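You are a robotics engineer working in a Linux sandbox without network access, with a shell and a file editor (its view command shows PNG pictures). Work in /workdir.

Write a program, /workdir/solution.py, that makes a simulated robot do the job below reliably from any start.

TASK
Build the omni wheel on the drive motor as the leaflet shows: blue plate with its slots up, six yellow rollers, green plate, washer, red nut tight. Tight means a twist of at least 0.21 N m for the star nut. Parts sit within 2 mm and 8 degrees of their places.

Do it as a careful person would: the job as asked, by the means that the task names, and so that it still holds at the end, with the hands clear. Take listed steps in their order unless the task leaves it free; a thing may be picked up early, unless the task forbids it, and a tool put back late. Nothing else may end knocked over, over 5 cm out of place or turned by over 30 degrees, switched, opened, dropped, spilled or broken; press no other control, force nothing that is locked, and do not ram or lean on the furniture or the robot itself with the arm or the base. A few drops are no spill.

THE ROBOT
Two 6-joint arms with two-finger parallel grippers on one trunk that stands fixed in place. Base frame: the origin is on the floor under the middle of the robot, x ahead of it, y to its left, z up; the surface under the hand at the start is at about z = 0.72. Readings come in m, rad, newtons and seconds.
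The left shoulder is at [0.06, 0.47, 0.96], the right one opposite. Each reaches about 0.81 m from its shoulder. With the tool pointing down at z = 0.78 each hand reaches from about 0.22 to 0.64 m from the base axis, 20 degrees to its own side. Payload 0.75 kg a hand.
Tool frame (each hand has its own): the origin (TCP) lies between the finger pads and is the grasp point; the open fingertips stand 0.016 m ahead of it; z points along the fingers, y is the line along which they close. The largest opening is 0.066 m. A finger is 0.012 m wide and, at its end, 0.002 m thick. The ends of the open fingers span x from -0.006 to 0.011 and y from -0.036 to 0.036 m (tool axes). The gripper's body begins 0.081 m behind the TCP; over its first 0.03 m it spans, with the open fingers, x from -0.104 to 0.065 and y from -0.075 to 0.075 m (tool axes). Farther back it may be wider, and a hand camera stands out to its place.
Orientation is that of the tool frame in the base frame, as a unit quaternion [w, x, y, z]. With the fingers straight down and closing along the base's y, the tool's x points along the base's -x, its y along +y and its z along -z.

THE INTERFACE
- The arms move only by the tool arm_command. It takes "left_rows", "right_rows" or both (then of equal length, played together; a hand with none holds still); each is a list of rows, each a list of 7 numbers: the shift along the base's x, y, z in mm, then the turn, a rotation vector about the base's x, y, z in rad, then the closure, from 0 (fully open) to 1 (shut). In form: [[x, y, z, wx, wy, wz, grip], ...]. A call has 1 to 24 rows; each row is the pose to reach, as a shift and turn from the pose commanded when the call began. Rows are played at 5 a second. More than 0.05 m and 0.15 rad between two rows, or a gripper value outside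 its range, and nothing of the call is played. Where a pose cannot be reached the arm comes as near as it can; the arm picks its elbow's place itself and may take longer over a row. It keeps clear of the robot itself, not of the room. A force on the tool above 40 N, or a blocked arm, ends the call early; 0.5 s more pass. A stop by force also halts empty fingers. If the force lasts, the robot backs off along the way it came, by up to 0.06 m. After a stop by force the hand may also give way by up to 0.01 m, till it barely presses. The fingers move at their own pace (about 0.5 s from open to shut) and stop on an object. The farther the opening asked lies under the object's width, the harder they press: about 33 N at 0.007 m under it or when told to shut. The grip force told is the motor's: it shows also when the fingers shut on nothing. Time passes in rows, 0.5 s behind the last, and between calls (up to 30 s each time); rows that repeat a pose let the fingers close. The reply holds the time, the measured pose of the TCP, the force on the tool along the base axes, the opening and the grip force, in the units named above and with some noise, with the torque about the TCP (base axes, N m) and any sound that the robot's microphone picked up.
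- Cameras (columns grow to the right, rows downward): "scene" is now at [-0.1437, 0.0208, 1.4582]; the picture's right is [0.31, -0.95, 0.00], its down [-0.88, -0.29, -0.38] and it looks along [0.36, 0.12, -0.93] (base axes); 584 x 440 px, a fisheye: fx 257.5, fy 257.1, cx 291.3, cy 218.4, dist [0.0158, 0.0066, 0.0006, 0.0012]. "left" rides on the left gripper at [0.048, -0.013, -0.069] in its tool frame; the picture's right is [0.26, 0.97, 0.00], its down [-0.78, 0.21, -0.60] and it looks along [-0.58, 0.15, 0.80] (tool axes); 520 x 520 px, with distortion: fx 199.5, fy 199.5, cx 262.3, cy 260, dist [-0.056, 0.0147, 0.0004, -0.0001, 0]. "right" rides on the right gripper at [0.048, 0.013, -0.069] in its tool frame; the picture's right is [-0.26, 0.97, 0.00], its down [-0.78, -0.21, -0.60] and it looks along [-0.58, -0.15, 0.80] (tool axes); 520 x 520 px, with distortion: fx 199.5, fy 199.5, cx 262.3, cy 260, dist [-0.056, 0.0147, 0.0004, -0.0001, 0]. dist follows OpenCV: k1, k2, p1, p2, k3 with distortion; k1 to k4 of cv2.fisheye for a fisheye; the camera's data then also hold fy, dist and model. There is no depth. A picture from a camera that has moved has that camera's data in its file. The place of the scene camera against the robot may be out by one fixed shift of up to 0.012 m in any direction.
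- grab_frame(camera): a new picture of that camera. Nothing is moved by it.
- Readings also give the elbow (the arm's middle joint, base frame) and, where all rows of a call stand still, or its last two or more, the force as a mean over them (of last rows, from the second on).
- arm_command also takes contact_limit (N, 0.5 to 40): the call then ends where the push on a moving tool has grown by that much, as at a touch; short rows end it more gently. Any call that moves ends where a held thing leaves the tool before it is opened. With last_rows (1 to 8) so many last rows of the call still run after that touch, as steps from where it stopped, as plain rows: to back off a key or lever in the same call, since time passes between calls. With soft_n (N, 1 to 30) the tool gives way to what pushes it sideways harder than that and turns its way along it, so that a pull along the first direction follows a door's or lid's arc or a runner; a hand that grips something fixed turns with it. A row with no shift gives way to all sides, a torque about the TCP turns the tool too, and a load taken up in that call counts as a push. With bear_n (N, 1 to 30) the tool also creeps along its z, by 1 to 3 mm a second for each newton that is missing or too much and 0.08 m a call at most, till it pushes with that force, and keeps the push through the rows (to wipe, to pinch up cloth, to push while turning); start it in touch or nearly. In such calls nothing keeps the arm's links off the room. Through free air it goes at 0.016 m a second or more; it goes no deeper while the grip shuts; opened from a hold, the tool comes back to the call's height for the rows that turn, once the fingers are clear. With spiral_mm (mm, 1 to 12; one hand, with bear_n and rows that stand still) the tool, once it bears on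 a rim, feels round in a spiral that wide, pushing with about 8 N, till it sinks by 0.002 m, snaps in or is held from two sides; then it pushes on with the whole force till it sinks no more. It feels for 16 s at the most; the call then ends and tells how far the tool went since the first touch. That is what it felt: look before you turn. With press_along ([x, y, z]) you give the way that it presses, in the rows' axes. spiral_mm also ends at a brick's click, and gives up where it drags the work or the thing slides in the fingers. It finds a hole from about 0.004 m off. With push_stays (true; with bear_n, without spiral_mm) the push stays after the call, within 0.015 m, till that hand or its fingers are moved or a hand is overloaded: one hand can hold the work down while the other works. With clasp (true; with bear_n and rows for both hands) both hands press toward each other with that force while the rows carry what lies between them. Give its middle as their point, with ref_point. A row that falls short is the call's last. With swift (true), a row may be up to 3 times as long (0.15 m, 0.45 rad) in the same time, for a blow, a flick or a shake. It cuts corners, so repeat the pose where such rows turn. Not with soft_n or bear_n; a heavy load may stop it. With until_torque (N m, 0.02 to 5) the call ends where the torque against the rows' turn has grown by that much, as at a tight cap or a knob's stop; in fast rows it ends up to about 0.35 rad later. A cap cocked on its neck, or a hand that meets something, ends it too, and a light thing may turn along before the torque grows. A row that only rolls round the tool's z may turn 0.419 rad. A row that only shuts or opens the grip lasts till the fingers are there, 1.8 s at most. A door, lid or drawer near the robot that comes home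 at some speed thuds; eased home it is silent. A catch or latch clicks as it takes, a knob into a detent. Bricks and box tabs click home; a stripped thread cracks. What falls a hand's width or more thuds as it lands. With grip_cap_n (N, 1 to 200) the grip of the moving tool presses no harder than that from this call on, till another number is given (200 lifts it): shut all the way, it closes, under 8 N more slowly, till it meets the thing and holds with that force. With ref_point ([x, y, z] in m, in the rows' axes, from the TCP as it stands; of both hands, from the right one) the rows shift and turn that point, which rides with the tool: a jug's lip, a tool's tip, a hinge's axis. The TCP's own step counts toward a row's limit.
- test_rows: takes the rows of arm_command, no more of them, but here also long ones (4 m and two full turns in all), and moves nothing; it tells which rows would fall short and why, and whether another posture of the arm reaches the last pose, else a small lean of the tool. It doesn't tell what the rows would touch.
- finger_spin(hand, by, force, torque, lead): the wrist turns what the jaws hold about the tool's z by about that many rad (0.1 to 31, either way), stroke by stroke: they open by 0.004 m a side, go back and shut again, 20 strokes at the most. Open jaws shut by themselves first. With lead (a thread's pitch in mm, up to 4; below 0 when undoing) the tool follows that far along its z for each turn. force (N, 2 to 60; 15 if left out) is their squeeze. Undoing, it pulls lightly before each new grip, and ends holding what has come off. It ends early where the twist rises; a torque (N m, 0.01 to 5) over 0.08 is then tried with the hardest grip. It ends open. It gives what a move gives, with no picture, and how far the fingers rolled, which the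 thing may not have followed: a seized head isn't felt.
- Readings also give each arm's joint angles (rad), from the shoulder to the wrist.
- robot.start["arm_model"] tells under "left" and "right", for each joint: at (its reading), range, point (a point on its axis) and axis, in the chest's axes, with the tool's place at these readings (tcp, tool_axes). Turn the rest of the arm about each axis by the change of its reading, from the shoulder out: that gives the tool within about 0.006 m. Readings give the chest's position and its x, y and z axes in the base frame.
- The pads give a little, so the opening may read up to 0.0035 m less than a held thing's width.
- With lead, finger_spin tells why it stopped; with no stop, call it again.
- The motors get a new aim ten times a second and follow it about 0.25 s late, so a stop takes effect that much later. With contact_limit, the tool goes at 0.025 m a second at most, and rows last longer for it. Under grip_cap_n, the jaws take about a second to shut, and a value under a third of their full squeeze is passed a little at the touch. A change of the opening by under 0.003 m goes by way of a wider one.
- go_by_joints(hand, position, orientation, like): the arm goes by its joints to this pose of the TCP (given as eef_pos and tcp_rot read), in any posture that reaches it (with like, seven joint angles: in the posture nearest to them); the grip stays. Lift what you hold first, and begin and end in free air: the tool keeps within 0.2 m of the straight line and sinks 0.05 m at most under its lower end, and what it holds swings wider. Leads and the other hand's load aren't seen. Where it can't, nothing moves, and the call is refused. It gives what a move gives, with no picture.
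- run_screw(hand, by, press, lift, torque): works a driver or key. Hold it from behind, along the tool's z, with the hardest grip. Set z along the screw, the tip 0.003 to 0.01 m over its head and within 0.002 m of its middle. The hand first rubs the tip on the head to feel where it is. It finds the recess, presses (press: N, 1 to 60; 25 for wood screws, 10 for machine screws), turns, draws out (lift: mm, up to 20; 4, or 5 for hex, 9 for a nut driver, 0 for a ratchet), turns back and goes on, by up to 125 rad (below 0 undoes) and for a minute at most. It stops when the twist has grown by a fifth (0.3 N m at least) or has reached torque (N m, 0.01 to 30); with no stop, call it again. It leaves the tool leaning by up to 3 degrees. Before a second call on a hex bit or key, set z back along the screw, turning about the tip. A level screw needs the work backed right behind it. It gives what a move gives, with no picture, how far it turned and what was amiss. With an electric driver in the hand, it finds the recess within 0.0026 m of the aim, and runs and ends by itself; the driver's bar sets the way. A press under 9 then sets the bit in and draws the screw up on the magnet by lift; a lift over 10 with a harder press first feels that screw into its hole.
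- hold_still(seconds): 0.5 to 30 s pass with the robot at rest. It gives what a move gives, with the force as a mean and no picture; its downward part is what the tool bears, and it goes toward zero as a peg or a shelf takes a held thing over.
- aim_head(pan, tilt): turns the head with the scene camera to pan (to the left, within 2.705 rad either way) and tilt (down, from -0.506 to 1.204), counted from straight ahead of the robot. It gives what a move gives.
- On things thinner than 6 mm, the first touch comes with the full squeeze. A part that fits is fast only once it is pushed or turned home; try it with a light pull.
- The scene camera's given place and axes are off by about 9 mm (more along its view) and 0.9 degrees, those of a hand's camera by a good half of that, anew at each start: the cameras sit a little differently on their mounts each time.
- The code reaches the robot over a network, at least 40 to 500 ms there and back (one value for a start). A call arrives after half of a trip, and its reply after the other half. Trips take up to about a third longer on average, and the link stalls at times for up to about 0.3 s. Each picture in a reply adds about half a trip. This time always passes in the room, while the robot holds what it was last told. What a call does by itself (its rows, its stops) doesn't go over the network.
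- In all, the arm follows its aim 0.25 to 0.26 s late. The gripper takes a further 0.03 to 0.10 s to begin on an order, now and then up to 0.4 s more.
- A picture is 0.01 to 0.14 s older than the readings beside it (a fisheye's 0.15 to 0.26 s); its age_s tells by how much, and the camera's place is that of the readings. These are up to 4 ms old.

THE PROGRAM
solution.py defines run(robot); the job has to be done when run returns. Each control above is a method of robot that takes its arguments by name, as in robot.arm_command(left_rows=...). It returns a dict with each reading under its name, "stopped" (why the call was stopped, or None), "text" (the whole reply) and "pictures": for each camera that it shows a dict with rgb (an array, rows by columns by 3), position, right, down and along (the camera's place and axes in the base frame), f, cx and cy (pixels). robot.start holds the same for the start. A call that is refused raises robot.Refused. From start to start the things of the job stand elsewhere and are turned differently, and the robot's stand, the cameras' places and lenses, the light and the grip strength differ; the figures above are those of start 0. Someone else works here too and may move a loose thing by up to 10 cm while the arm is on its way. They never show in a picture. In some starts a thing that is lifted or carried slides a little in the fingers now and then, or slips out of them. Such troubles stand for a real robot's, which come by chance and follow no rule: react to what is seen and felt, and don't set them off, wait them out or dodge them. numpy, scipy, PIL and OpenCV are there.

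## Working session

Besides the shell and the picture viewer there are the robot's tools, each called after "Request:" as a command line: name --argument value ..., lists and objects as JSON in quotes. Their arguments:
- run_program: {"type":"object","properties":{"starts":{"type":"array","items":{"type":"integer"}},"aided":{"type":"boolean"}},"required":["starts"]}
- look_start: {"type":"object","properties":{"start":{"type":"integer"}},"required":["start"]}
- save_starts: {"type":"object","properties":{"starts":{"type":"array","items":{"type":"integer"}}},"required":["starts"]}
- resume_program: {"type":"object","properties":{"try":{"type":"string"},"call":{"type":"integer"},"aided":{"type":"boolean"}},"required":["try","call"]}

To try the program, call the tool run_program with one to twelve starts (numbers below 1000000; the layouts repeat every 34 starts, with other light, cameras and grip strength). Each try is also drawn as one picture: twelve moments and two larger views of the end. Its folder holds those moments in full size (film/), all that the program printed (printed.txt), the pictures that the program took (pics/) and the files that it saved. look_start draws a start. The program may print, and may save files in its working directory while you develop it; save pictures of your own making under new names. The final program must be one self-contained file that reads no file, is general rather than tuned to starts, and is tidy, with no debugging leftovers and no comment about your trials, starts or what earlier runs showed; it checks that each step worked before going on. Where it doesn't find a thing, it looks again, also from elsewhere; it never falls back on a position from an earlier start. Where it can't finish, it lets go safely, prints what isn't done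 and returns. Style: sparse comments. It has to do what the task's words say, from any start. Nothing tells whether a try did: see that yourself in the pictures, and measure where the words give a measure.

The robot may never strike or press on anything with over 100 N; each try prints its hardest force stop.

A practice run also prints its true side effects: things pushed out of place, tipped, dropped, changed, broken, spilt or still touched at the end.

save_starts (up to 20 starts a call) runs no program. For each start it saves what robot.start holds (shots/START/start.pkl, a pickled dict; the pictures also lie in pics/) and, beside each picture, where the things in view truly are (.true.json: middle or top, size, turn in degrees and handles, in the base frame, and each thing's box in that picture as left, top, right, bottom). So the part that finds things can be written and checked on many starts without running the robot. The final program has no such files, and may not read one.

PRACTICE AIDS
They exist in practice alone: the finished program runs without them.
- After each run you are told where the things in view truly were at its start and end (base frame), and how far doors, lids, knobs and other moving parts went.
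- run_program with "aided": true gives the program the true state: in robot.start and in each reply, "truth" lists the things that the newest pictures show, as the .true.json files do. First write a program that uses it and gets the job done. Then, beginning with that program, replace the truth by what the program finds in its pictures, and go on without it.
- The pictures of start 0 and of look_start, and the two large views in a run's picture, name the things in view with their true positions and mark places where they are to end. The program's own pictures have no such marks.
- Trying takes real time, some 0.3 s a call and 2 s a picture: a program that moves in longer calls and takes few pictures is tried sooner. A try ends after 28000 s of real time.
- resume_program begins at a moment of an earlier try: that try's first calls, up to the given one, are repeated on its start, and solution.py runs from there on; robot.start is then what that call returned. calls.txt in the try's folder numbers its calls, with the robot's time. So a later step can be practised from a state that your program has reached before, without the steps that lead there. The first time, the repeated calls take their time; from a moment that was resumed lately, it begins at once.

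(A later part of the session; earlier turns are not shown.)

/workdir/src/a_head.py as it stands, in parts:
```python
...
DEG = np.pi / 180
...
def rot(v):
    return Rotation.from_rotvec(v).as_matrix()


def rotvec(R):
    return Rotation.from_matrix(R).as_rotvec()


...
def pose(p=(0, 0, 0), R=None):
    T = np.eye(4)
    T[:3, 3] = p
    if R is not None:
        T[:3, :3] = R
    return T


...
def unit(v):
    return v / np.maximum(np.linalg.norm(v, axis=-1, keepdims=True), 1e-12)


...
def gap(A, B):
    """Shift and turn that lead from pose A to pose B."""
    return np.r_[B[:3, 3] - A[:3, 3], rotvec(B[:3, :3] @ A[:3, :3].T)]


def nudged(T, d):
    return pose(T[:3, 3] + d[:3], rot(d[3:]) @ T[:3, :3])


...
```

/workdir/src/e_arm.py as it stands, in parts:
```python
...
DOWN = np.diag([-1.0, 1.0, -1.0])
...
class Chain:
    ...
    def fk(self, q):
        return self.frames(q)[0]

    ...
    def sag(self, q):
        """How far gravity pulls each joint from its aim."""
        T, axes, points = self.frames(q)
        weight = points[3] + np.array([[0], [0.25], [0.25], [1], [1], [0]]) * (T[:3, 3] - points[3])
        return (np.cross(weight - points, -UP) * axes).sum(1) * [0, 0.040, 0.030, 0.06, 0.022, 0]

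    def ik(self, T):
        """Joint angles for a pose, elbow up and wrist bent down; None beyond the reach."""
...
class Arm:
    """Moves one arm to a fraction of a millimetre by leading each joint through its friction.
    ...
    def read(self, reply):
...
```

```bash
cd /workdir; grep -v '^ *File\|^  *[a-z~^]' runs/010_start0/log.txt | cut -c1-190; for s in 18 31; do grep -v '^ *File\|^  *[a-z~^]' runs/010_start$s/log.txt | tail -n 24 | cut -c1-170; done
```

```text
   0      fit#0 fingers pic 0 share 0.98 n 91 odd 5 blur 11.8 d [3.1, 7.3, 5.7, -0.1, -0.2, -0.3]
   2      fit#1 fingers pic 0 share 0.98 n 103 odd 1 blur 12.0 d [3.8, 0.0, -3.0, 0.2, 0.2, -0.1]
   6    10 leads {'blue plate': [[0.401, -0.138, 0.728]], 'roller': [[0.335, 0.163, 0.735], [0.28, 0.176, 0.735], [0.278, 0.303, 0.735], [0.362, 0.062, 0.735], [0.412, 0.137, 0.734], [0.284,
   6    10 checkpoint
   8      fit#2 motor pic 8 share 0.82 n 282 odd 2 blur 18.3 d [4.3, 2.0, 2.5, -1.8, -0.6, 0.8]
  10      fit#3 motor pic 10 share 0.78 n 286 odd 2 blur 1.3 d [0.4, 1.1, 0.5, -0.1, 0.2, 0.2]
  12      fit#4 motor pic 12 share 0.81 n 315 odd 5 blur 1.7 d [0.5, 1.2, -1.1, -0.5, -0.1, -0.2]
  14      fit#5 blue plate pic 14 share 0.86 n 144 odd 19 blur 7.5 d [-0.8, 7.9, -11.4, 0.5, 28.5, -38.7]
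  14    27 spotted blue plate@[386.9, -139.4, 742.2] yaw 47.9 tilt 0.8 | err [-5.1, -1.4, 0.2] yaw -1.1 tilt 0
  14      fit#6 green plate pic 14 share 0.91 n 33 odd 22 blur 3.7 d [-19.7, 3.9, 8.1, 0.2, 16.3, -23.2]
  14    27 spotted green plate@[548.1, -145.4, 726.5] yaw 29.8 tilt 0.6 | err [-9.9, 2.6, -1.5] yaw -1.2 tilt 0
  14      fit#7 nut pic 14 share 0.99 n 15 odd 7 blur 3.5 d [3.1, 3.0, 11.5, 0.0, 12.9, -17.6]
  14    27 spotted nut@[342.9, -9.9, 729.6] yaw 22.2 tilt 0.2 | err [-12.1, 4.1, -2.4] yaw -0.8 tilt 0
  14      fit#8 roller pic 14 share 0.34 n 6 odd 1 blur 2.8 d [-3.6, -1.3, -4.1, -1.2, 3.6, -5.4]
  14    27 rings [(1.52, array([ 0.395, -0.218,  0.742])), (1.27, array([ 0.397, -0.222,  0.732])), (0.96, array([ 0.4  , -0.225,  0.722])), (0.62, array([0.281, 0.021, 0.742])), (0.57, arra
  14      fit#9 washer pic 14 share 0.93 n 38 odd 1 blur 3.9 d [1.6, 2.6, -4.0, -0.1, -0.3, -1.4]
  14    27 spotted washer@[393.7, -216.6, 746.1] yaw 1.0 tilt 1.1 | err [-12.3, 5.4, 5.1] yaw 0.0 tilt 0
  14      fit#10 washer pic 14 share 0.00 n 0 odd 0 blur 3.5 d [0.0, 0.0, 0.0, 0.0, 0.0, 0.0]
  14      fit#11 washer pic 14 share 0.00 n 0 odd 0 blur 3.4 d [0.0, 0.0, 0.0, 0.0, 0.0, 0.0]
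  14      fit#12 washer pic 14 share 0.40 n 11 odd 0 blur 2.9 d [6.8, -3.0, 5.7, 0.1, 0.7, -0.8]
  14    27 choose [[1.9]]
  14    27 plan right blue plate@[380.6, -134.9, 741.6] yaw 49.7 tilt 0.9 | err [-11.4, 3.1, -0.4] yaw 0.7 tilt 0 3 0
  17      fit#13 blue plate pic 17 share 0.90 n 205 odd 2 blur 1.9 d [1.0, -0.7, -0.6, 0.4, 0.1, 0.5]
  17    36 seen blue plate@[380.7, -134.6, 741.2] yaw 49.6 tilt 0.8 | err [-11.3, 3.4, -0.8] yaw 0.6 tilt 0
  19      fit#14 blue plate pic 19 share 0.88 n 198 odd 1 blur 1.0 d [0.0, 0.2, -0.1, -0.3, 0.4, 0.2]
  19    38 seen blue plate@[380.8, -134.7, 741.3] yaw 49.8 tilt 0.3 | err [-11.2, 3.3, -0.7] yaw 0.8 tilt 0
  27    48 at grip [0.1, 0.4, 0.3, 0.2, -0.1, -0.0]
  28    49 closed 0.0445 32.9
  30      fit#15 blue plate pic 30 share 0.87 n 183 odd 2 blur 2.5 d [0.2, 1.6, -0.2, -0.3, -0.0, 0.4]
  30    51 held [0.8, -0.2, -0.7, 49.3, 0.9, 173.0] blue plate@[380.5, -136.1, 780.3] yaw 49.5 tilt 0.3 | err [-11.5, 2.9, -0.7] yaw 0.5 tilt 0
  30    51 checkpoint
  32      fit#16 blue plate pic 32 share 0.81 n 172 odd 0 blur 0.9 d [-0.0, -0.0, -0.2, -0.3, 0.1, 0.1]
  32    57 held [1.0, -0.2, -0.8, 48.8, 1.0, 173.2] blue plate@[435.4, 19.5, 859.5] yaw 150.5 tilt 0.5 | err [-12.6, 3.5, -0.5] yaw 0.5 tilt 0
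  32      fit#17 motor pic 32 share 0.78 n 211 odd 1 blur 1.9 d [-0.3, -1.2, -0.9, 0.0, -0.1, 0.0]
  32    57 off 0.056 [1.4, -1.3, -0.6, -0.6, 0.0, -0.2]
  36      fit#18 blue plate pic 36 share 0.82 n 169 odd 0 blur 0.9 d [0.0, 0.1, -0.1, 0.1, -0.0, 0.0]
  36    62 held [1.0, -0.2, -0.9, 48.9, 1.0, 173.2] blue plate@[437.6, 17.2, 832.2] yaw 150.2 tilt 0.1 | err [-12.4, 3.2, 0.2] yaw 0.2 tilt 0
  36      fit#19 motor pic 36 share 0.76 n 230 odd 1 blur 0.4 d [-0.2, 0.4, -0.4, -0.1, -0.1, -0.0]
  36    62 off 0.028 [-0.5, 1.1, -0.4, -0.0, -0.1, 0.1]
  41    69 probe 0.02 [0.1, 1.0, 2.3, 0.5, -0.4, 0.2]
  41    69 trouble the blue plate doesn't go down
  41    69 Traceback (most recent call last):
<run_path>.Trouble: the blue plate doesn't go down

During handling of the above exception, another exception occurred:

Traceback (most recent call last):
RuntimeError: recover

  26    54 at grip [0.2, -0.3, 0.3, -0.0, -0.2, -0.4]
  27    56 closed 0.0445 32.8
  29      fit#17 blue plate pic 29 share 0.87 n 162 odd 0 blur 2.3 d [-0.1, -0.3, -0.1, -0.6, 0.7, 0.2]
  29    58 held [0.7, -0.0, -0.4, -0.3, -0.3, -0.1] blue plate@[382.3, -106.6, 777.0] yaw 34.1 tilt 0.5 | err [-1.7, 2.4, -2.0] yaw 5.1 tilt 1
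  29    58 checkpoint
  31      fit#18 blue plate pic 31 share 0.85 n 159 odd 0 blur 0.9 d [-0.0, -0.1, -0.2, -0.1, 0.0, 0.0]
  31    63 held [0.8, -0.0, -0.4, -0.3, -0.4, -0.1] blue plate@[443.9, 15.3, 858.6] yaw -32.2 tilt 0.6 | err [-2.1, 2.3, -4.4] yaw 4.8 tilt 1
  31      fit#19 motor pic 31 share 0.37 n 115 odd 8 blur 1.7 d [-4.0, 0.1, -0.2, 0.2, -0.1, -0.6]
  31    63 off 0.056 [0.3, 0.6, 0.3, -0.4, 0.3, 0.1]
  33      fit#20 blue plate pic 33 share 0.82 n 149 odd 0 blur 0.9 d [-0.0, 0.0, -0.1, -0.2, 0.0, -0.0]
  33    66 held [0.9, -0.0, -0.5, -0.3, -0.5, -0.1] blue plate@[446.1, 17.1, 831.9] yaw -32.0 tilt 0.6 | err [-1.9, 2.1, -4.1] yaw 4.0 tilt 1
  33      fit#21 motor pic 33 share 0.34 n 109 odd 10 blur 1.9 d [-4.7, -3.9, -0.1, 0.5, -0.3, -0.3]
  33    66 off 0.028 [-1.9, -1.1, -1.0, -0.3, 0.4, -0.1]
  38    74 probe 0.02 [1.3, -0.1, 1.3, -0.1, -0.3, -0.1]
  39    76 probe 0 [3.5, 0.6, 10.9, 0.3, -0.5, -0.1]
  39    76 trouble the blue plate doesn't go down
  39    76 Traceback (most recent call last):
<run_path>.Trouble: the blue plate doesn't go down

During handling of the above exception, another exception occurred:

Traceback (most recent call last):
RuntimeError: recover

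  34      fit#16 motor pic 34 share 0.85 n 173 odd 0 blur 1.7 d [-0.6, -0.1, -0.2, 0.0, -0.1, 0.0]
  34    62 off 0.056 [1.0, -0.5, 0.4, -0.1, 0.0, -0.6]
  37      fit#17 blue plate pic 37 share 0.85 n 193 odd 0 blur 1.0 d [0.0, -0.0, -0.1, -0.1, -0.0, -0.0]
  37    65 held [2.8, -1.8, -1.5, 8.1, 0.0, 59.3] blue plate@[451.7, -33.4, 834.4] yaw -90.2 tilt 0.5 | err [-0.3, -0.4, 0.4] yaw 0.8 tilt 1
  37      fit#18 motor pic 37 share 0.83 n 214 odd 1 blur 0.4 d [0.3, 0.2, -0.3, -0.1, -0.0, 0.1]
  37    65 off 0.028 [-1.8, -2.1, -2.0, -0.2, 0.4, 0.4]
  42      fit#19 blue plate pic 42 share 0.85 n 194 odd 0 blur 1.0 d [0.0, 0.0, -0.0, -0.0, 0.0, 0.1]
  42    70 held [2.8, -1.9, -1.5, 8.1, 0.0, 59.3] blue plate@[452.2, -34.0, 835.9] yaw -89.7 tilt 0.4 | err [0.2, -1.0, -0.1] yaw 0.3 tilt 1
  42      fit#20 motor pic 42 share 0.82 n 211 odd 1 blur 0.2 d [0.0, 0.3, -0.0, -0.1, 0.0, -0.0]
  42    70 off 0.028 [-2.3, -1.6, -3.6, -0.3, 0.1, -0.0]
  47      fit#21 blue plate pic 47 share 0.87 n 203 odd 2 blur 1.0 d [0.2, 0.0, 0.0, -0.0, -0.9, -0.1]
  47    75 held [2.7, -1.6, -1.5, 8.8, -0.2, 59.7] blue plate@[449.1, -37.0, 830.7] yaw -90.2 tilt 1.1 | err [0.1, -1.0, -0.3] yaw -0.2 tilt 1
  47      fit#22 motor pic 47 share 0.80 n 189 odd 1 blur 0.3 d [0.1, -0.1, -0.3, -0.0, 0.0, 0.1]
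  47    75 off 0.028 [0.7, 1.2, 1.3, 0.9, 0.8, 0.4]
  52    82 probe 0.02 [0.1, -0.2, 2.4, 0.2, -0.3, -0.1]
  52    82 trouble the blue plate doesn't go down
  52    82 Traceback (most recent call last):
<run_path>.Trouble: the blue plate doesn't go down

During handling of the above exception, another exception occurred:

Traceback (most recent call last):
RuntimeError: recover
```

```bash
cd /workdir; cat >> dev/lib.py <<'E'
def joints(run,hand):
    """per arm_command: (n, clock, rows of commanded q, reached q)"""
    F,C=pickle.load(open(f'/workdir/runs/{run}/log.pkl','rb'))
    class R: pass
    r=R(); r.start=pickle.load(open(f"/workdir/shots/{int(run.split('start')[1])%34}/start.pkl",'rb')); a=Arm(r,hand); out=[]; T=None
    for n,name,k,rep in C:
        if name=='go_by_joints' and k['hand']==hand: T=pose(k['position'],Rotation.from_quat(np.roll(k['orientation'],-1)).as_matrix())
        if name=='arm_command' and hand+'_rows' in k and T is not None:
            rows=np.array(k[hand+'_rows']); P=[nudged(T,x[:6]*[1e-3,1e-3,1e-3,1,1,1]) for x in rows]; T=P[-1]; a.read(rep)
            out.append((n,rep['clock'],np.array([a.chain.ik(p) for p in P]),a.q.copy(),rows,rep))
            if rep['stopped']: T=a.chain.fk(a.q)
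    return a,out
E
cat > tmp/t.py <<'E'
exec(open('dev/lib.py').read())
np.set_printoptions(precision=1,suppress=True,linewidth=200,formatter={'float':lambda x:f'{x:6.1f}'})
for run in ('010_start31',):
    a,o=joints(run,'right')
    for p,c in zip(o,o[1:]):
        print(f'{c[0]:3d} {c[1]:5.1f} r{len(c[2]):2d}','R' if c[4][:,3:6].any() else 'T','dcmd',(c[2][-1]-p[2][-1])*1e3,'dq',(c[3]-p[3])*1e3,'slack',(c[2][-1]-c[3]+a.chain.sag(c[3]))*1e3)
    print(c[3],a.chain.sag(c[3])*1e3); print(c[5]['text'])
E
python3 tmp/t.py
```

```text
  7  14.5 r17 R dcmd [ 859.5 1069.4 -1058.8    3.0 -268.4   10.9] dq [ 861.3 1068.2 -1046.9   -1.2 -267.4   13.4] slack [  -2.3   10.0   -7.1    1.5   -0.5   -0.2]
  9  17.7 r 9 R dcmd [-121.5  133.2 -101.5  216.9   72.7 -964.7] dq [-116.9  135.9 -107.1  211.3   72.6 -959.1] slack [  -6.9    8.0   -1.7    4.8   -0.9   -5.8]
 11  22.4 r16 R dcmd [ 203.6   -8.9   14.8 -409.2    0.6 1885.8] dq [ 191.0   -0.8   11.3 -397.1    5.5 1874.3] slack [   5.6   -0.1    1.7   -3.0   -5.8    5.7]
 13  25.6 r10 R dcmd [-113.1 -249.9  546.1  206.9 -159.3 -954.4] dq [ -98.9 -239.1  537.2  200.0 -157.6 -939.1] slack [  -8.7  -14.5    9.5    1.7   -8.1   -9.6]
 15  30.0 r 2 T dcmd [   0.0    0.0    0.0    0.0    0.0    0.0] dq [  -1.0   -1.0    3.0    0.2   -3.7    0.1] slack [  -7.6  -13.6    6.4    1.5   -4.4   -9.8]
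 16  33.8 r14 R dcmd [  66.0   77.0  116.3 -188.4 -188.1 1526.5] dq [  50.9   51.5  119.7 -184.0 -193.9 1513.1] slack [   7.5   11.3    2.2   -1.7    1.6    3.6]
 18  40.4 r24 R dcmd [-109.3   26.9  -52.4  304.8   79.0 -2971.4] dq [ -94.6   28.3  -40.7  295.7   77.1 -2960.2] slack [  -7.2   10.1   -9.5    5.3    3.3   -7.7]
 19  42.0 r 5 R dcmd [ -16.8    4.8   -8.1   52.9   13.9 -515.4] dq [ -17.9    7.6  -13.6   52.1   17.5 -516.4] slack [  -6.1    7.4   -4.0    5.7   -0.4   -6.6]
 21  44.0 r 5 R dcmd [  18.1   57.3   14.4    4.2  -77.8   -5.4] dq [   5.5   56.3    1.1    8.0  -71.9   -9.4] slack [   6.5    8.4    9.1    2.0   -6.2   -2.6]
 23  45.6 r 3 R dcmd [ -13.9    2.8    1.2   -1.3    9.7    8.5] dq [   0.3    1.3    8.1    0.8   -1.4    3.8] slack [  -7.6    9.8    2.1   -0.1    5.0    2.0]
 24  46.8 r 3 R dcmd [  -1.2    2.2  -16.4   -1.8    6.5  -11.3] dq [  -2.4    4.0  -10.1   -1.4   10.5   -2.8] slack [  -6.4    8.1   -4.1   -0.5    1.0   -6.5]
 25  48.1 r 4 R dcmd [  13.9   19.3   13.3    6.9  -28.4   -5.9] dq [   2.2   20.0    0.1    0.5  -18.5   -0.5] slack [   5.3    7.5    8.9    6.0   -8.9  -11.9]
 26  49.3 r 3 R dcmd [ -14.8  -20.8    3.4    4.7   -5.9   -5.3] dq [   0.4    0.2    0.3    4.4   -9.9   -7.2] slack [  -9.8  -13.4   12.0    6.2   -4.9  -10.0]
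 27  50.3 r 2 T dcmd [  -2.1   -2.4    4.9    0.4   -2.2   -2.7] dq [  -3.4   -0.1    2.3    0.5   -0.4    0.0] slack [  -8.6  -15.7   14.5    6.1   -6.7  -12.8]
 28  51.3 r 2 T dcmd [  14.2   -1.8    2.7    0.7   -2.9   13.4] dq [   1.1   -0.4    4.6    1.1   -4.1    5.4] slack [   4.5  -17.1   12.6    5.7   -5.5   -4.8]
 29  52.5 r 3 R dcmd [   0.8    0.7  -15.4   -3.7    8.1  -10.4] dq [   0.7   -0.7   -0.2    2.0    1.6   -8.2] slack [   4.6  -15.6   -2.6   -0.0    1.0   -7.0]
 30  54.0 r 2 T dcmd [   0.0    0.0    0.0    0.0    0.0    0.0] dq [   0.1   -0.3   -2.4    0.5    6.1   -1.7] slack [   4.5  -15.4   -0.2   -0.5   -5.1   -5.3]
 31  55.8 r 6 R dcmd [  -4.6  -81.5   -8.3  -11.4   92.9   24.7] dq [  -0.4  -78.2   -5.1  -12.2   88.1   15.5] slack [   0.3  -18.7   -2.9    0.2   -0.3    3.9]
 33  61.6 r18 R dcmd [  58.2  299.6 -828.1 -142.3  347.0 1727.9] dq [  51.3  272.1 -812.1 -136.2  344.0 1719.6] slack [   7.2   13.8  -16.7   -5.1    3.6   12.2]
 35  63.5 r 3 R dcmd [ -13.6    4.2   -9.1   -4.9   11.4   11.2] dq [   0.4    6.2  -14.6   -5.6   12.4   16.3] slack [  -6.9   11.8  -11.2   -4.3    2.5    7.1]
 36  65.4 r 6 R dcmd [  -0.7   23.6   62.9    6.2  -84.2  -14.0] dq [  -0.8   27.8   36.0    1.4  -72.7   -0.6] slack [  -6.9    7.6   15.6    0.6   -8.9   -6.3]
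 38  66.9 r 2 T dcmd [   0.3  -10.7    5.0   -0.1    5.7    0.5] dq [  -0.0    0.3   12.8   -0.4   -2.5    1.0] slack [  -6.5   -3.4    7.8    0.9   -0.9   -6.8]
 39  68.1 r 3 R dcmd [   6.3  -13.9  -10.9    1.8  -11.2   -6.7] dq [  -0.1   -0.7   -2.0   -0.3   -6.6   -7.2] slack [  -0.1  -16.7   -1.0    3.0   -5.5   -6.2]
 40  69.3 r 3 R dcmd [  -0.6   -2.2   15.0    2.0    4.6    8.1] dq [   0.1   -0.2    6.5    2.8    7.0    0.2] slack [  -0.9  -18.7    7.4    2.2   -7.9    1.6]
 41  70.2 r 2 T dcmd [  -7.2   14.7  -19.0    1.3    4.6   -7.4] dq [  -2.4   -0.5  -20.7    2.0    7.8   -3.2] slack [  -5.7   -3.5    9.2    1.4  -11.0   -2.6]
 43  72.2 r 4 R dcmd [  15.3  -17.0   19.4   -8.2  -14.6   10.9] dq [   2.7   -0.6   10.3   -2.3  -14.6    2.9] slack [   6.8  -19.9   18.2   -4.5  -11.0    5.5]
 44  73.2 r 2 T dcmd [ -13.6   -3.5    9.1    2.8   -5.1  -14.6] dq [  -0.2   -3.0   19.1    0.6  -14.3   -3.5] slack [  -6.5  -20.5    8.2   -2.3   -1.9   -5.6]
 45  74.2 r 2 T dcmd [  -0.4   -3.9   -2.1   -0.0    6.1   -0.1] dq [  -0.8   -3.4    0.0    0.2    2.8   -1.1] slack [  -6.1  -21.1    6.0   -2.5    1.4   -4.6]
 46  75.4 r 3 R dcmd [  13.9   30.2  -13.1   -3.9   10.1   14.4] dq [   2.4   -0.8    1.7  -10.0    9.0    7.8] slack [   5.4    9.8   -8.8    3.8    2.5    2.0]
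 48  77.2 r 3 R dcmd [ -21.1    5.7  -13.4   29.1   14.6  -30.4] dq [ -11.1    2.2   -9.7   30.9   11.5  -27.6] slack [  -4.6   13.4  -12.5    1.7    5.6   -0.9]
 49  78.4 r 3 R dcmd [  16.4    2.4   -4.0  -13.6   -4.0   17.4] dq [   5.4    7.2  -15.0   -8.4    6.8    9.3] slack [   6.4    8.7   -1.5   -3.4   -5.1    7.3]
 50  79.5 r 3 R dcmd [ -13.7  -28.9   19.4    7.2  -11.0  -11.9] dq [  -1.0   -0.4    9.4    2.5  -14.2   -3.7] slack [  -6.4  -19.8    8.5    1.3   -2.0   -1.0]
 51  80.5 r 2 T dcmd [  -0.3   -4.5    3.5    0.0    1.1   -0.3] dq [  -0.0   -3.4    4.2   -0.9    1.0    0.2] slack [  -6.7  -21.0    7.7    2.3   -1.9   -1.4]
 52  81.9 r 4 R dcmd [   6.8   36.9    8.3   -3.5  -20.8   10.9] dq [   0.2   -0.0   16.0   -2.6  -23.4    4.0] slack [  -0.1   15.9    0.0    1.5    0.8    5.6]
[   0.8    0.9    0.9    0.1    1.2   -0.3] [   0.0   22.7    9.0   -0.6    0.6    0.0]
clock: 81.9
left_eef_pos: [0.2665, 0.4694, 0.9999]
left_tcp_rot: [0.003, -0.003, 1.0, 0.0]
left_wrist_force: [-0.6, 0.6, 0.3]
left_ft_torque: [0.02, -0.02, 0.06]
left_opening: 0.0661
left_grip_force: 0.0
left_joint angles: [0.003, -0.494, 0.0, 2.241, 0.0, 1.389, 0.009]
left_elbow: [-0.0286, 0.4699, 1.2507]
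right_eef_pos: [0.4531, -0.0332, 0.8399]
right_tcp_rot: [0.061, -0.51, 0.857, 0.044]
right_wrist_force: [-0.1, 0.2, 1.4]
right_ft_torque: [-0.09, 0.09, 0.08]
right_opening: 0.0449
right_grip_force: 20.3
right_joint angles: [0.82, 0.871, 0.0, 0.937, 0.054, 1.194, -0.271]
right_elbow: [0.2413, -0.276, 1.1084]
right joints allow a turn about the tool's z of: [3.316, -2.793]
chest position: [0.0001, 0.0001, 0.9599]
chest axes: [[1.0, 0.0, 0.0], [0.0, 1.0, 0.0], [0.0, 0.0, 1.0]]
head pan, tilt: [0.0, 0.901]
```

```bash
cd /workdir; cat > tmp/t.py <<'E'
exec(open('dev/lib.py').read())
np.set_printoptions(precision=1,suppress=True,linewidth=200,formatter={'float':lambda x:f'{x:5.1f}'})
for run in ('010_start0','010_start18'):
    a,o=joints(run,'right')
    for p,c in zip(o,o[1:]):
        if c[0]<16: continue
        print(f'{c[0]:3d} r{len(c[2]):2d}','R' if c[4][:,3:6].any() else 'T','dcmd',(c[2][-1]-p[2][-1])*1e3,'dq',(c[3]-p[3])*1e3,'slack',(c[2][-1]-c[3]+a.chain.sag(c[3]))*1e3,round(c[3][2],2),(c[4][-1,3:6]*1e3) if len(c[2])<5 else '')
E
python3 tmp/t.py; ls runs/009_start5 runs/007*
```

```text
 16 r15 R dcmd [141.5 107.0  67.0 -332.2 -110.0 1827.9] dq [129.3  82.8  67.6 -328.2 -111.1 1818.8] slack [  6.1  10.8   5.6   2.0  -1.1   1.4] 1.57 
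 18 r 5 R dcmd [  3.0  62.7   3.5 -14.5 -68.8  31.0] dq [  2.6  61.7   1.7  -7.0 -65.3  20.5] slack [  6.5  11.9   7.0  -5.7  -4.7  12.0] 1.57 
 20 r 3 R dcmd [  4.4 -25.0   8.4 -19.0 -10.3  20.0] dq [  2.2  -1.0  10.2 -19.5 -17.5  22.4] slack [  8.7 -12.2   5.2  -5.1   2.6   9.5] 1.58 [ 17.8 -28.6  -0.1]
 21 r 2 T dcmd [  0.6  -2.8   1.8   0.3   1.1   0.1] dq [  0.1  -1.8   2.8  -0.3  -1.1   0.7] slack [  9.2 -13.2   4.1  -4.6   4.7   8.9] 1.59 [  0.0   0.0   0.0]
 22 r 2 T dcmd [  0.4  -1.1   0.3   0.2   0.8   0.1] dq [  1.2  -0.3  -0.3   0.5   0.4   0.5] slack [  8.4 -14.0   4.8  -4.8   5.1   8.5] 1.58 [  0.0   0.0   0.0]
 23 r 4 R dcmd [ -4.8  48.4 -17.3  -5.9 -14.0   6.2] dq [  0.6  23.6  -3.9 -11.3  -7.6  12.3] slack [  2.9  10.8  -8.8   0.7  -1.4   2.4] 1.58 [-13.6   9.1  -3.2]
 24 r 3 R dcmd [ -6.2 -27.2  -1.5   6.2  -3.4 -18.3] dq [ -0.0  -0.9  -2.9   5.8  -5.4 -11.1] slack [ -3.3 -15.4  -7.4   1.0   0.7  -4.8] 1.58 [ 24.1 -12.8   8.4]
 25 r 3 R dcmd [ -0.3  -0.3  14.3   0.2   7.0  13.9] dq [ -0.1  -2.7   3.4  -1.1   9.2   6.4] slack [ -3.5 -13.1   3.5   2.4  -1.6   2.8] 1.58 [-13.6   9.8 -15.7]
 26 r 3 R dcmd [ -0.4  26.2 -14.1   1.5  -6.2 -12.1] dq [  0.3   3.1  -1.6   3.0  -9.2  -6.7] slack [ -4.2  10.1  -9.0   0.8   1.4  -2.6] 1.58 [ -6.2   7.5  12.0]
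 27 r 3 R dcmd [ -0.2 -25.4  -0.8  -1.6   7.1  13.0] dq [ -0.7   0.3  -2.3  -1.2   5.5   2.4] slack [ -3.7 -15.6  -7.5   0.4   3.1   8.0] 1.58 [ 16.7 -16.0 -13.6]
 28 r 2 T dcmd [  0.0   0.0   0.0   0.0   0.0   0.0] dq [ -0.3  -1.2  -2.4   0.3   7.6   4.5] slack [ -3.4 -14.4  -5.1   0.2  -4.5   3.5] 1.58 [  0.0   0.0   0.0]
 29 r 6 R dcmd [  4.5 -80.6  -6.0  22.6  85.7 -39.3] dq [ -0.1 -78.8  -3.0  19.1  80.6 -32.3] slack [  1.2 -16.2  -7.7   3.9   0.7  -3.5] 1.57 
 31 r20 R dcmd [-13.2 259.4 -744.4 371.0 172.6 -1981.8] dq [-15.6 239.0 -744.8 374.4 179.4 -1983.3] slack [  3.6   8.8  -5.2  -2.4  -4.6  -2.1] 0.83 
 33 r 3 R dcmd [ -8.8   4.3  -7.3  -7.8  15.3  11.4] dq [  0.7  -0.1  -0.5  -7.7   8.3   0.8] slack [ -5.9  13.2 -12.0  -2.4   2.4   8.5] 0.83 [-12.3   4.7 -18.4]
 34 r 2 T dcmd [ -2.3   3.1  -5.1   0.8   2.1  -2.5] dq [ -1.3   4.2  -7.2   0.0   2.3   0.4] slack [ -6.9  12.1  -9.9  -1.7   2.2   5.7] 0.82 [  0.0   0.0   0.0]
 35 r 6 R dcmd [ -0.6  25.7  58.3   3.0 -72.0  -8.4] dq [ -2.3  25.8  44.2   2.7 -70.2  -0.2] slack [ -5.2  11.9   4.2  -1.4   0.4  -2.5] 0.86 
 37 r 3 R dcmd [ 11.9  -2.6  -7.1  -5.6  -5.0   9.0] dq [  0.2   0.0   0.2  -5.7  -8.3   2.0] slack [  6.5   9.3  -3.2  -1.1   3.8   4.5] 0.86 [  9.6 -11.2   4.2]
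 38 r 2 T dcmd [  1.6 -21.0  12.0  -0.7   9.0   2.0] dq [  1.4   0.8   2.2  -0.1   8.8   2.4] slack [  6.6 -12.5   6.6  -1.7   3.9   4.1] 0.87 [  0.0   0.0   0.0]
 39 r 2 T dcmd [  0.2  12.6 -14.4  -0.1   1.8   0.2] dq [  1.3  -1.3   4.7  -1.3  -2.2   1.4] slack [  5.4   1.4 -12.5  -0.5   7.8   2.9] 0.87 [  0.0   0.0   0.0]
 40 r 3 R dcmd [-12.8 -18.4   3.0   4.1 -12.9 -15.1] dq [ -0.2  -3.0  -6.5  -2.1 -10.7  -2.5] slack [ -7.2 -13.9  -2.9   5.6   5.7  -9.7] 0.86 [ 21.6 -18.8   0.5]
 41 r 6 R dcmd [ -1.7  34.0  28.0   6.7 -22.6  -5.2] dq [ -1.0   1.5  26.2   7.9 -24.0  -8.9] slack [ -7.9  18.5  -1.1   4.4   7.1  -5.9] 0.89 
 17 r 2 T dcmd [  0.0   0.0   0.0   0.0   0.0   0.0] dq [  0.9  -2.9   3.4  -2.4  -2.2   4.6] slack [  4.9 -10.9   3.3   2.5  -4.1   2.2] 1.61 [  0.0   0.0   0.0]
 18 r13 R dcmd [-125.3 202.4 -97.5 338.7  35.3 -1599.3] dq [-114.9 180.5 -84.0 337.1  25.1 -1586.6] slack [ -5.4  11.7 -10.8   1.4   5.5 -10.6] 1.53 
 20 r 5 R dcmd [  5.4  53.9  -1.7  22.5 -62.2 -39.6] dq [  0.1  51.4  -2.5  18.6 -56.8 -38.7] slack [ -0.1  14.2 -10.3   5.4   0.2 -11.5] 1.52 
 22 r 2 T dcmd [  3.5 -21.1  16.4  -1.2   3.4   5.3] dq [ -0.1   1.1   3.7   0.7  -0.6  -1.4] slack [  3.4  -8.0   2.5   3.5   4.2  -4.7] 1.53 [  0.0   0.0   0.0]
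 23 r 2 T dcmd [  1.1  20.6 -13.6   1.9  -6.9  -2.0] dq [ -0.6  -0.3   0.7   1.4  -4.8   0.4] slack [  5.1  12.9 -11.8   4.0   2.2  -7.1] 1.53 [  0.0   0.0   0.0]
 24 r 2 T dcmd [  1.0  -4.0  -0.1  -1.1   3.6   2.7] dq [  0.6   0.0  -0.4  -0.3   1.2  -0.6] slack [  5.5   8.8 -11.5   3.1   4.6  -3.8] 1.53 [  0.0   0.0   0.0]
 25 r 4 R dcmd [-12.2  26.5  -4.2  10.4 -16.0 -15.2] dq [ -0.6  25.0 -12.5   8.8  -6.0 -13.5] slack [ -6.1  10.4  -3.3   4.8  -5.5  -5.4] 1.52 [  1.0   5.1  -8.4]
 26 r 2 T dcmd [ -0.2 -17.0  14.8  -0.6   2.1   0.8] dq [ -0.1  -0.1   3.3   0.7  -0.8  -0.8] slack [ -6.2  -6.5   8.2   3.4  -2.6  -3.9] 1.52 [  0.0   0.0   0.0]
 27 r 2 T dcmd [  0.0   0.0   0.0   0.0   0.0   0.0] dq [ -1.8  -0.7   3.2   7.5  -1.7  -3.1] slack [ -4.4  -5.9   5.0  -4.1  -0.9  -0.8] 1.52 [  0.0   0.0   0.0]
 28 r 6 R dcmd [  4.6 -88.1 -11.2 -17.8  72.0  41.9] dq [  0.3 -80.0   4.7 -22.0  66.7  39.1] slack [ -0.1 -14.0 -10.5  -0.1   4.5   2.0] 1.53 
 30 r15 R dcmd [164.8 236.9 -708.9 -319.1 217.7 1511.4] dq [158.4 206.2 -691.2 -314.8 215.3 1508.0] slack [  6.2  20.7 -26.2  -2.0   8.1   5.4] 0.84 
 32 r 6 R dcmd [ -5.1  38.0  33.1   1.1 -51.2 -12.6] dq [ -0.2  42.1   9.2  -1.3 -47.9  -3.8] slack [  1.3  16.7  -2.4   0.4   4.9  -3.4] 0.84 
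 34 r 3 R dcmd [  6.0 -26.6   4.0   1.6   2.1  13.2] dq [  0.5  -1.8   9.5  -1.9  -5.9   3.2] slack [  6.9  -8.2  -7.9   3.9  12.9   6.7] 0.85 [ 19.0  -8.7  -6.9]
 35 r 2 T dcmd [  0.6  -1.7  -0.3  -0.2   2.0   0.7] dq [ -0.3   0.0  -1.2   0.9   2.0   1.4] slack [  7.8 -10.0  -7.0   2.8  12.9   6.0] 0.85 [  0.0   0.0   0.0]
 36 r 2 T dcmd [  0.4  -1.0   0.1  -0.1   0.9   0.4] dq [ -0.1  -0.5  -0.5  -0.0   1.3  -0.0] slack [  8.2 -10.5  -6.4   2.7  12.4   6.5] 0.85 [  0.0   0.0   0.0]
 37 r 2 T dcmd [  0.5  -0.5   0.6  -0.2  -0.1   0.5] dq [ -0.4  -0.8   0.5   0.7  -0.2  -0.9] slack [  9.1 -10.2  -6.3   1.8  12.5   7.9] 0.85 [  0.0   0.0   0.0]
 38 r 5 R dcmd [ -0.1  40.8   6.4  -1.7 -21.8 -12.9] dq [  1.1  12.4  -1.3  -5.7  -9.2   1.9] slack [  7.9  18.2   1.3   5.9  -0.1  -6.9] 0.85 
 39 r 8 R dcmd [ -6.2  24.9  20.1   4.7 -44.9  -1.4] dq [ -2.7  13.0  11.6   2.4 -33.3  -4.6] slack [  4.4  30.1   9.9   8.1 -11.7  -3.7] 0.86 
runs/007_start0:
D.npy
calls.txt
film
film.png
log.pkl
log.txt
pics
printed.txt
solution.py

runs/007_start12:
D.npy
calls.txt
film
film.png
log.pkl
log.txt
pics
printed.txt
solution.py

runs/009_start5:
D.npy
calls.txt
film
film.png
log.pkl
log.txt
pics
printed.txt
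solution.py
```

```bash
cd /workdir; sed -n '/^def main/,$p' runs/009_start5/solution.py | cut -c1-260; sed -n '/^def main/,$p' runs/007_start0/solution.py | cut -c1-220 | head -30; cat > tmp/t.py <<'E'
exec(open('dev/lib.py').read())
F,C=pickle.load(open('runs/010_start0/log.pkl','rb'))
print([c[3]['left_tcp_rot'] for c in C[8:30] if 'left_tcp_rot' in c[3]])
E
python3 tmp/t.py
```

```text
def main(robot):
    a=Arm(robot,'right'); B=Arm(robot,'left'); rng=np.random.default_rng(1); ch=a.chain
    which=int(np.argmin([abs(truth(robot.start['truth'])['wheel leaflet'][0]['centre'][1]-y) for y in(0.308,0.255,0.155)]))
    for x in (a,B):
        x.jump(x.chain.fk(x.q+[0,-0.15,0.12,0,0.03,0])); x.swing(x.chain.ik(pose([0.27,x.chain.shoulder[1],1.0],facing(0))),step=0.03)
    P=np.array([0.35,-0.15,0.92]); az=heading(P-ch.shoulder); a.swing(ch.ik(pose(P,facing(az,0.35))),step=0.03); q0=a.sent.copy(); D=[]
    def rec(mode,q,n=3): a.send([q]*n); D.append(np.r_[mode,a.reply['clock'],q,a.q])
    def joint(mode,j,steps):
        e=np.eye(6)[j]; x=a.sent+0.03*e; rec(-1,x)
        for s in steps: x=x+s*e; rec(mode,x)
    def cart(mode,d,pre,steps):
        T=nudged(ch.fk(a.sent),d*pre); rec(-1,ch.ik(T))
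        for s in steps: T=nudged(T,d*s); rec(mode,ch.ik(T))
    z=np.zeros(3)
    if which==0: joint(0,5,[1e-3]*30); joint(1,0,[0.7e-3]*30); joint(2,2,rng.uniform(1e-3,8e-3,20))
    if which==1: cart(3,np.r_[flat(az+np.pi/2),z],0.015,[3e-4]*30); cart(4,np.r_[flat(az),z],0.015,rng.uniform(1e-3,4e-3,20)); cart(5,np.r_[-UP,z],0.015,[4e-4]*30)
    if which==2: cart(6,np.r_[z,flat(az+np.pi/2)],0.05,[1.5e-3]*30); joint(7,3,[1.2e-3]*30); joint(8,4,[1e-3]*25)
    np.save('D.npy',np.array(D))
def main(robot):
    T=truth(robot.start['truth']); A=Arm(robot,'right'); B=Arm(robot,'left'); ch=A.chain; rng=np.random.default_rng(1)
    az=lambda p: heading(p-ch.shoulder)
    def go(A,p,R,tag=None,cam=None):
        G=pose(p,R); q=A.chain.ik(G)
        if A.chain.ease(q)<-0.1: L('skip',tag,q); return
        A.swing(q)
        if tag: shot(robot,cam or A,tag); _SHOTS[-1]['TR']=arms[0].T.copy(); _SHOTS[-1]['TL']=arms[1].T.copy()
    arms=(A,B)
    for a in arms: a.jump(shifted(a.T,[0,0,0.02])); L(a.reply['clock'],a.reply['stopped'],(a.sent-a.q)*1e3)
    robot.aim_head(pan=0,tilt=0.75)
    go(B,[0.30,0.2,1.0],facing(-np.pi/2,0.5)); go(A,[0.33,-0.09,0.93],facing(0))
    go(B,[0.31,0.08,0.96],facing(-np.pi/2,0.9))
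    for yaw in(0,np.pi/2,-np.pi/2): go(A,[0.33,-0.09,0.93],facing(yaw),'grip',B)
    go(B,[0.30,0.3,1.0],facing(-0.3,0.5),'room'); go(B,[0.36,0.25,1.0],facing(0,0.7),'room'); go(B,[0.25,0.4,1.0],facing(-0.5,0))
    go(A,[0.36,-0.12,0.98],facing(0.2,0.7),'room'); go(A,[0.42,-0.25,0.9],facing(0.9,0.8),'room'); go(A,[0.42,-0.33,1.0],facing(1.2,0.8),'room')
    robot.grab_frame(camera='scene')
    P=np.array([0.43,-0.10,0.88]); go(A,P,facing(az(P),0.35)); q0=A.sent.copy()
    w=np.array([5,12,9,15,5,4])*1e-3; D=[]
    for mode in(0,1,2):
        x=q0.copy()
        for i in range(24):
            d=rng.choice([-1,1],6)*rng.uniform(0.5,5,6)*1e-3; x=x+d; aim=x+w*np.sign(d)
            A.send([[aim,aim],[aim,aim,x],[aim,aim,aim,aim,x]][mode]); D.append(np.r_[mode,A.reply['clock'],x,aim,A.q])
        A.send([q0+0.03]); A.send([q0,q0])
    np.save('D.npy',np.array(D))
[[0.003, -0.001, 1.0, 0.001], [0.003, -0.001, 1.0, 0.001], [0.003, -0.001, 1.0, 0.001], [0.003, -0.001, 1.0, 0.001], [0.003, -0.001, 1.0, 0.001], [0.003, -0.001, 1.0, 0.001], [0.003, -0.001, 1.0, 0.001], [0.003, -0.001, 1.0, 0.001], [0.003, -0.001, 1.0, 0.001], [0.003, -0.001, 1.0, 0.001], [0.003, -0.001, 1.0, 0.001], [0.003, -0.001, 1.0, 0.001], [0.003, -0.001, 1.0, 0.001], [0.003, -0.001, 1.0, 0.001], [0.003, -0.001, 1.0, 0.001], [0.003, -0.001, 1.0, 0.001]]
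```

```bash
cd /workdir; cat > tmp/t.py <<'E'
exec(open('dev/lib.py').read())
np.set_printoptions(precision=1,suppress=True,linewidth=200,formatter={'float':lambda x:f'{x:5.1f}'})
class R: pass
r=R(); r.start=pickle.load(open('shots/0/start.pkl','rb')); ch=Arm(r,'right').chain
D=np.load('runs/009_start13/D.npy')
m=D[D[:,0]==6]
for d in m[:30]:
    g=gap(ch.fk(d[2:8]),ch.fk(d[8:14])); print((d[2:8]-d[8:14])*1e3,(d[8:14]-m[0,8:14])*1e3,g*1e3)
D=np.load('runs/009_start5/D.npy')
m=D[D[:,0]==0]
print((m[:,2:8]-m[:,8:14]).T*1e3)
E
python3 tmp/t.py
```

```text
[ -2.7  -5.3 -20.6   2.9   3.3  -3.3] [  0.0   0.0   0.0   0.0   0.0   0.0] [ -4.8  -4.2  -8.8 -17.8  14.0   0.9]
[ -2.7  -7.5 -15.9  -0.1  -1.6  -1.3] [  0.0   3.0  -6.0   3.0   7.0  -2.0] [ -4.8  -3.6  -8.5 -18.3  17.2   1.4]
[ -2.7  -6.8 -16.3  -0.1  -0.5  -1.3] [  0.0   3.0  -7.0   3.0   8.0  -2.0] [ -4.7  -3.5  -8.2 -17.2  16.2   1.4]
[ -2.7  -6.1 -17.6  -0.1   1.6  -1.3] [  0.0   3.0  -7.0   3.0   8.0  -2.0] [ -4.7  -3.5  -8.2 -16.1  15.2   1.4]
[ -2.7  -5.4 -16.9  -0.1   3.7  -1.3] [  0.0   3.0  -9.0   3.0   8.0  -2.0] [ -4.3  -3.0  -7.6 -13.5  12.8   1.4]
[ -2.7  -4.7 -18.2  -0.1   5.8  -1.3] [  0.0   3.0  -9.0   3.0   8.0  -2.0] [ -4.3  -3.0  -7.6 -12.4  11.8   1.4]
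[ -2.7  -4.0 -19.5  -0.1   7.9  -1.3] [  0.0   3.0  -9.0   3.0   8.0  -2.0] [ -4.3  -3.0  -7.6 -11.3  10.8   1.4]
[ -2.7  -5.3 -16.9  -0.1   1.0   0.7] [  0.0   5.0 -13.0   3.0  17.0  -4.0] [ -4.6  -3.3  -7.7 -15.7  14.1   3.3]
[ -2.7  -4.5 -17.2  -0.1   1.1   0.7] [  0.0   5.0 -14.0   3.0  19.0  -4.0] [ -4.6  -3.4  -7.5 -15.3  13.8   3.3]
[ -2.7  -3.8 -18.5  -0.1   3.2   0.7] [  0.0   5.0 -14.0   3.0  19.0  -4.0] [ -4.6  -3.4  -7.5 -14.2  12.8   3.3]
[ -2.7  -3.1 -17.9  -3.1   0.4   0.7] [  0.0   5.0 -16.0   6.0  24.0  -4.0] [ -5.2  -3.3  -7.1 -13.5  15.7   2.0]
[ -0.7  -6.4 -17.2  -3.1   2.5   1.7] [ -2.0   9.0 -18.0   6.0  24.0  -5.0] [ -4.2  -3.5  -8.2 -14.1  15.9   0.9]
[ -0.7  -5.7 -16.5  -3.1   4.6   1.7] [ -2.0   9.0 -20.0   6.0  24.0  -5.0] [ -3.8  -3.0  -7.5 -11.5  13.5   0.9]
[ -0.7  -5.9 -16.8   1.9   1.7   1.7] [ -2.0  10.0 -21.0   1.0  29.0  -5.0] [ -3.7  -4.0  -7.9 -17.1  12.6   3.2]
[ -0.7  -5.2 -16.2   1.9   3.8   1.7] [ -2.0  10.0 -23.0   1.0  29.0  -5.0] [ -3.2  -3.5  -7.3 -14.5  10.2   3.2]
[ -0.7  -6.5 -15.5  -2.1  -1.1   1.7] [ -2.0  12.0 -25.0   5.0  36.0  -5.0] [ -4.2  -3.7  -7.8 -16.1  16.6   1.4]
[ -0.7  -5.8 -14.8  -2.1   1.0   1.7] [ -2.0  12.0 -27.0   5.0  36.0  -5.0] [ -3.7  -3.2  -7.2 -13.6  14.2   1.4]
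[ -0.7  -5.0 -16.2  -2.1   3.1   1.7] [ -2.0  12.0 -27.0   5.0  36.0  -5.0] [ -3.7  -3.2  -7.2 -12.4  13.2   1.4]
[ -0.7  -6.3 -16.5  -2.1   5.2   1.7] [ -2.0  14.0 -28.0   5.0  36.0  -5.0] [ -3.6  -3.0  -7.7 -12.1  12.9   1.4]
[ -0.7  -7.6 -15.8  -5.1   1.3   3.7] [ -2.0  16.0 -30.0   8.0  42.0  -7.0] [ -4.3  -3.2  -8.3 -13.9  17.5   2.0]
[ -0.7  -6.8 -17.2  -5.1   3.4   3.7] [ -2.0  16.0 -30.0   8.0  42.0  -7.0] [ -4.3  -3.2  -8.3 -12.8  16.5   2.0]
[ -0.7  -6.1 -18.5  -0.1   4.5   3.7] [ -2.0  16.0 -30.0   3.0  43.0  -7.0] [ -3.9  -3.8  -8.3 -15.5  12.9   4.2]
[ -0.7  -5.4 -17.8  -0.1   6.6   3.7] [ -2.0  16.0 -32.0   3.0  43.0  -7.0] [ -3.4  -3.3  -7.7 -12.9  10.5   4.2]
[ -0.7  -5.6 -19.2  -0.1   8.7   3.7] [ -2.0  17.0 -32.0   3.0  43.0  -7.0] [ -3.5  -3.4  -8.1 -12.5  10.2   4.2]
[ -0.7  -4.9 -20.5  -0.1  10.8   3.7] [ -2.0  17.0 -32.0   3.0  43.0  -7.0] [ -3.5  -3.4  -8.1 -11.4   9.2   4.2]
[ -0.7  -8.1 -11.8  -0.1  -6.1   3.7] [ -2.0  21.0 -42.0   3.0  62.0  -7.0] [ -3.8  -3.8  -7.6 -19.9  16.9   4.2]
[ -0.7  -7.4 -13.2  -0.1  -4.0   3.7] [ -2.0  21.0 -42.0   3.0  62.0  -7.0] [ -3.8  -3.8  -7.6 -18.8  15.9   4.2]
[ -0.7  -6.7 -12.5  -2.1  -1.9   3.7] [ -2.0  21.0 -44.0   5.0  62.0  -7.0] [ -3.6  -3.1  -7.0 -15.0  14.9   3.3]
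[ -0.7  -7.9 -13.8  -2.1   0.1   3.7] [ -2.0  23.0 -44.0   5.0  62.0  -7.0] [ -3.7  -3.1  -7.8 -15.3  15.3   3.3]
[ -0.7  -7.2 -15.2  -2.1   2.2   3.7] [ -2.0  23.0 -44.0   5.0  62.0  -7.0] [ -3.7  -3.1  -7.8 -14.2  14.2   3.3]
[[ -3.3  -3.3  -3.3  -3.3  -3.3  -3.3  -3.3  -3.3  -3.3  -3.3  -3.3  -3.3  -3.3  -3.3  -3.3  -3.3  -3.3  -3.3  -3.3  -1.3  -1.3  -1.3  -1.3  -1.3  -1.3  -1.3  -1.3  -1.3  -1.3  -1.3]
 [-16.5 -16.5 -16.5 -16.5 -16.5 -16.5 -16.5 -16.5 -16.5 -16.5 -16.5 -15.5 -15.5 -15.5 -15.5 -15.5 -15.5 -15.5 -15.5 -15.5 -15.5 -15.5 -15.5 -15.5 -15.5 -15.5 -15.5 -15.5 -15.5 -15.5]
 [-11.6  -9.6  -9.6  -9.6  -9.6  -8.6  -8.6  -8.6  -6.6  -6.6  -6.6  -6.6  -6.6  -6.6  -6.6  -6.6  -6.6  -6.6  -6.6  -8.6  -8.6  -8.6  -8.6  -8.6  -8.6  -8.6  -8.6  -8.6  -6.6  -6.6]
 [  5.0   5.0   5.0   5.0   2.0   2.0   3.0   3.0   3.0   3.0   3.0   2.0   2.0   2.0   3.0   3.0   3.0   3.0  -3.0  -3.0  -3.0  -3.0  -3.0  -3.0  -3.0  -3.0  -3.0   2.0   2.0   2.0]
 [ -6.7  -6.7  -6.7  -6.7  -7.7  -7.7  -7.7  -7.7  -7.7  -7.7  -7.7  -4.7  -2.7  -2.7  -2.7  -2.7  -2.7  -2.7   0.3   0.3   0.3  -2.7  -4.7  -4.7  -6.7  -6.7  -6.7  -2.7  -2.7  -2.7]
 [  2.0   3.0   4.0   5.0   4.0   5.0   3.0   4.0   5.0   6.0   7.0   6.0   7.0   6.0   7.0   8.0   8.0   9.0  10.0  11.0  12.0  13.0  14.0  15.0  16.0  15.0  16.0  -1.0   0.0   1.0]]
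```

```bash
cd /workdir; cat > tmp/t.py <<'E'
exec(open('dev/lib.py').read())
class R: pass
def chain(s):
    r=R(); r.start=pickle.load(open(f'shots/{s}/start.pkl','rb')); return Arm(r,'right').chain
sets=[]
for s,modes in((13,(6,7,8)),(5,(0,1,2))):
    D=np.load(f'runs/009_start{s}/D.npy'); ch=chain(s)
    for m in modes: sets.append((ch,D[D[:,0]==m]))
W=np.array([4,10.5,8,2,1.5,3])*1e-3
def score(f):
    out=[]
    for ch,m in sets:
        C=[]
        for d in m:
            T=ch.fk(d[2:8]); C.append(ch.ik(pose(T[:3,3],f(T[:3,:3]))))
        C=np.array(C); e=[]
        for j in(3,4,5):
            # a joint's band is unknown: least range of (command - reading)
            sl=C[:,j]-m[:,8+j]; mv=np.r_[False,np.abs(np.diff(m[:,8+j]))>1.5e-3]; sg=np.sign(np.r_[0,np.diff(m[:,8+j])])
            e.append(np.std(sl))
        out.append(e)
    return np.array(out)*1e3
def svd(M): u,_,v=np.linalg.svd(M); return u@v
def gs(a,b,order):
    a=unit(a); b=unit(b-a*(a@b)); M=np.zeros((3,3)); M[:,order[0]]=a; M[:,order[1]]=b; k=3-sum(order); M[:,k]=np.cross(M[:,(k+1)%3],M[:,(k+2)%3]); return M
H={'none':lambda M:M}
for st in(0.005,0.01,0.02):
    r=lambda x,st=st:np.round(x/st)*st
    H[f'svd{st}']=lambda M,r=r:svd(r(M))
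    H[f'quat{st}']=lambda M,r=r:Rotation.from_quat(r(Rotation.from_matrix(M).as_quat())).as_matrix()
    H[f'rv{st}']=lambda M,r=r:rot(r(rotvec(M)))
    H[f'rvd{st}']=lambda M,r=r:rot(r(rotvec(M@DOWN.T)))@DOWN
    H[f'rvt{st}']=lambda M,r=r:DOWN@rot(r(rotvec(DOWN.T@M)))
    for o in((0,1),(1,0),(2,0),(2,1),(0,2),(1,2)):
        H[f'gs{o}{st}']=lambda M,r=r,o=o:gs(r(M[:,o[0]]),r(M[:,o[1]]),o)
        H[f'gsT{o}{st}']=lambda M,r=r,o=o:gs(r(M[o[0]]),r(M[o[1]]),o).T
for st in(0.005,0.01,0.02,0.5*DEG,DEG):
    r=lambda x,st=st:np.round(x/st)*st
    for c in('xyz','XYZ','zyz','zxz','yxz','YXZ'): H[f'eu{c}{st:.4f}']=lambda M,r=r,c=c:Rotation.from_euler(c,r(Rotation.from_matrix(M).as_euler(c))).as_matrix()
res=sorted((np.sqrt((score(f)**2).mean()),k) for k,f in H.items())
print([(round(a,2),k) for a,k in res[:8]]); print(score(H['none']).round(1).T); print(score(H[res[0][1]]).round(1).T)
E
python3 tmp/t.py
```

```text
[(np.float64(2.74), 'none'), (np.float64(2.96), 'euzyz0.0050'), (np.float64(3.03), 'euzxz0.0050'), (np.float64(3.14), 'gs(1, 2)0.005'), (np.float64(3.18), 'euxyz0.0050'), (np.float64(3.19), 'gs(1, 0)0.005'), (np.float64(3.21), 'euyxz0.0050'), (np.float64(3.23), 'euYXZ0.0050')]
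[[1.8 3.5 1.9 2.9 1.7 2.4]
 [3.6 2.  3.2 2.6 3.7 2.6]
 [2.1 0.7 0.  4.7 2.9 3. ]]
[[1.8 3.5 1.9 2.9 1.7 2.4]
 [3.6 2.  3.2 2.6 3.7 2.6]
 [2.1 0.7 0.  4.7 2.9 3. ]]
```

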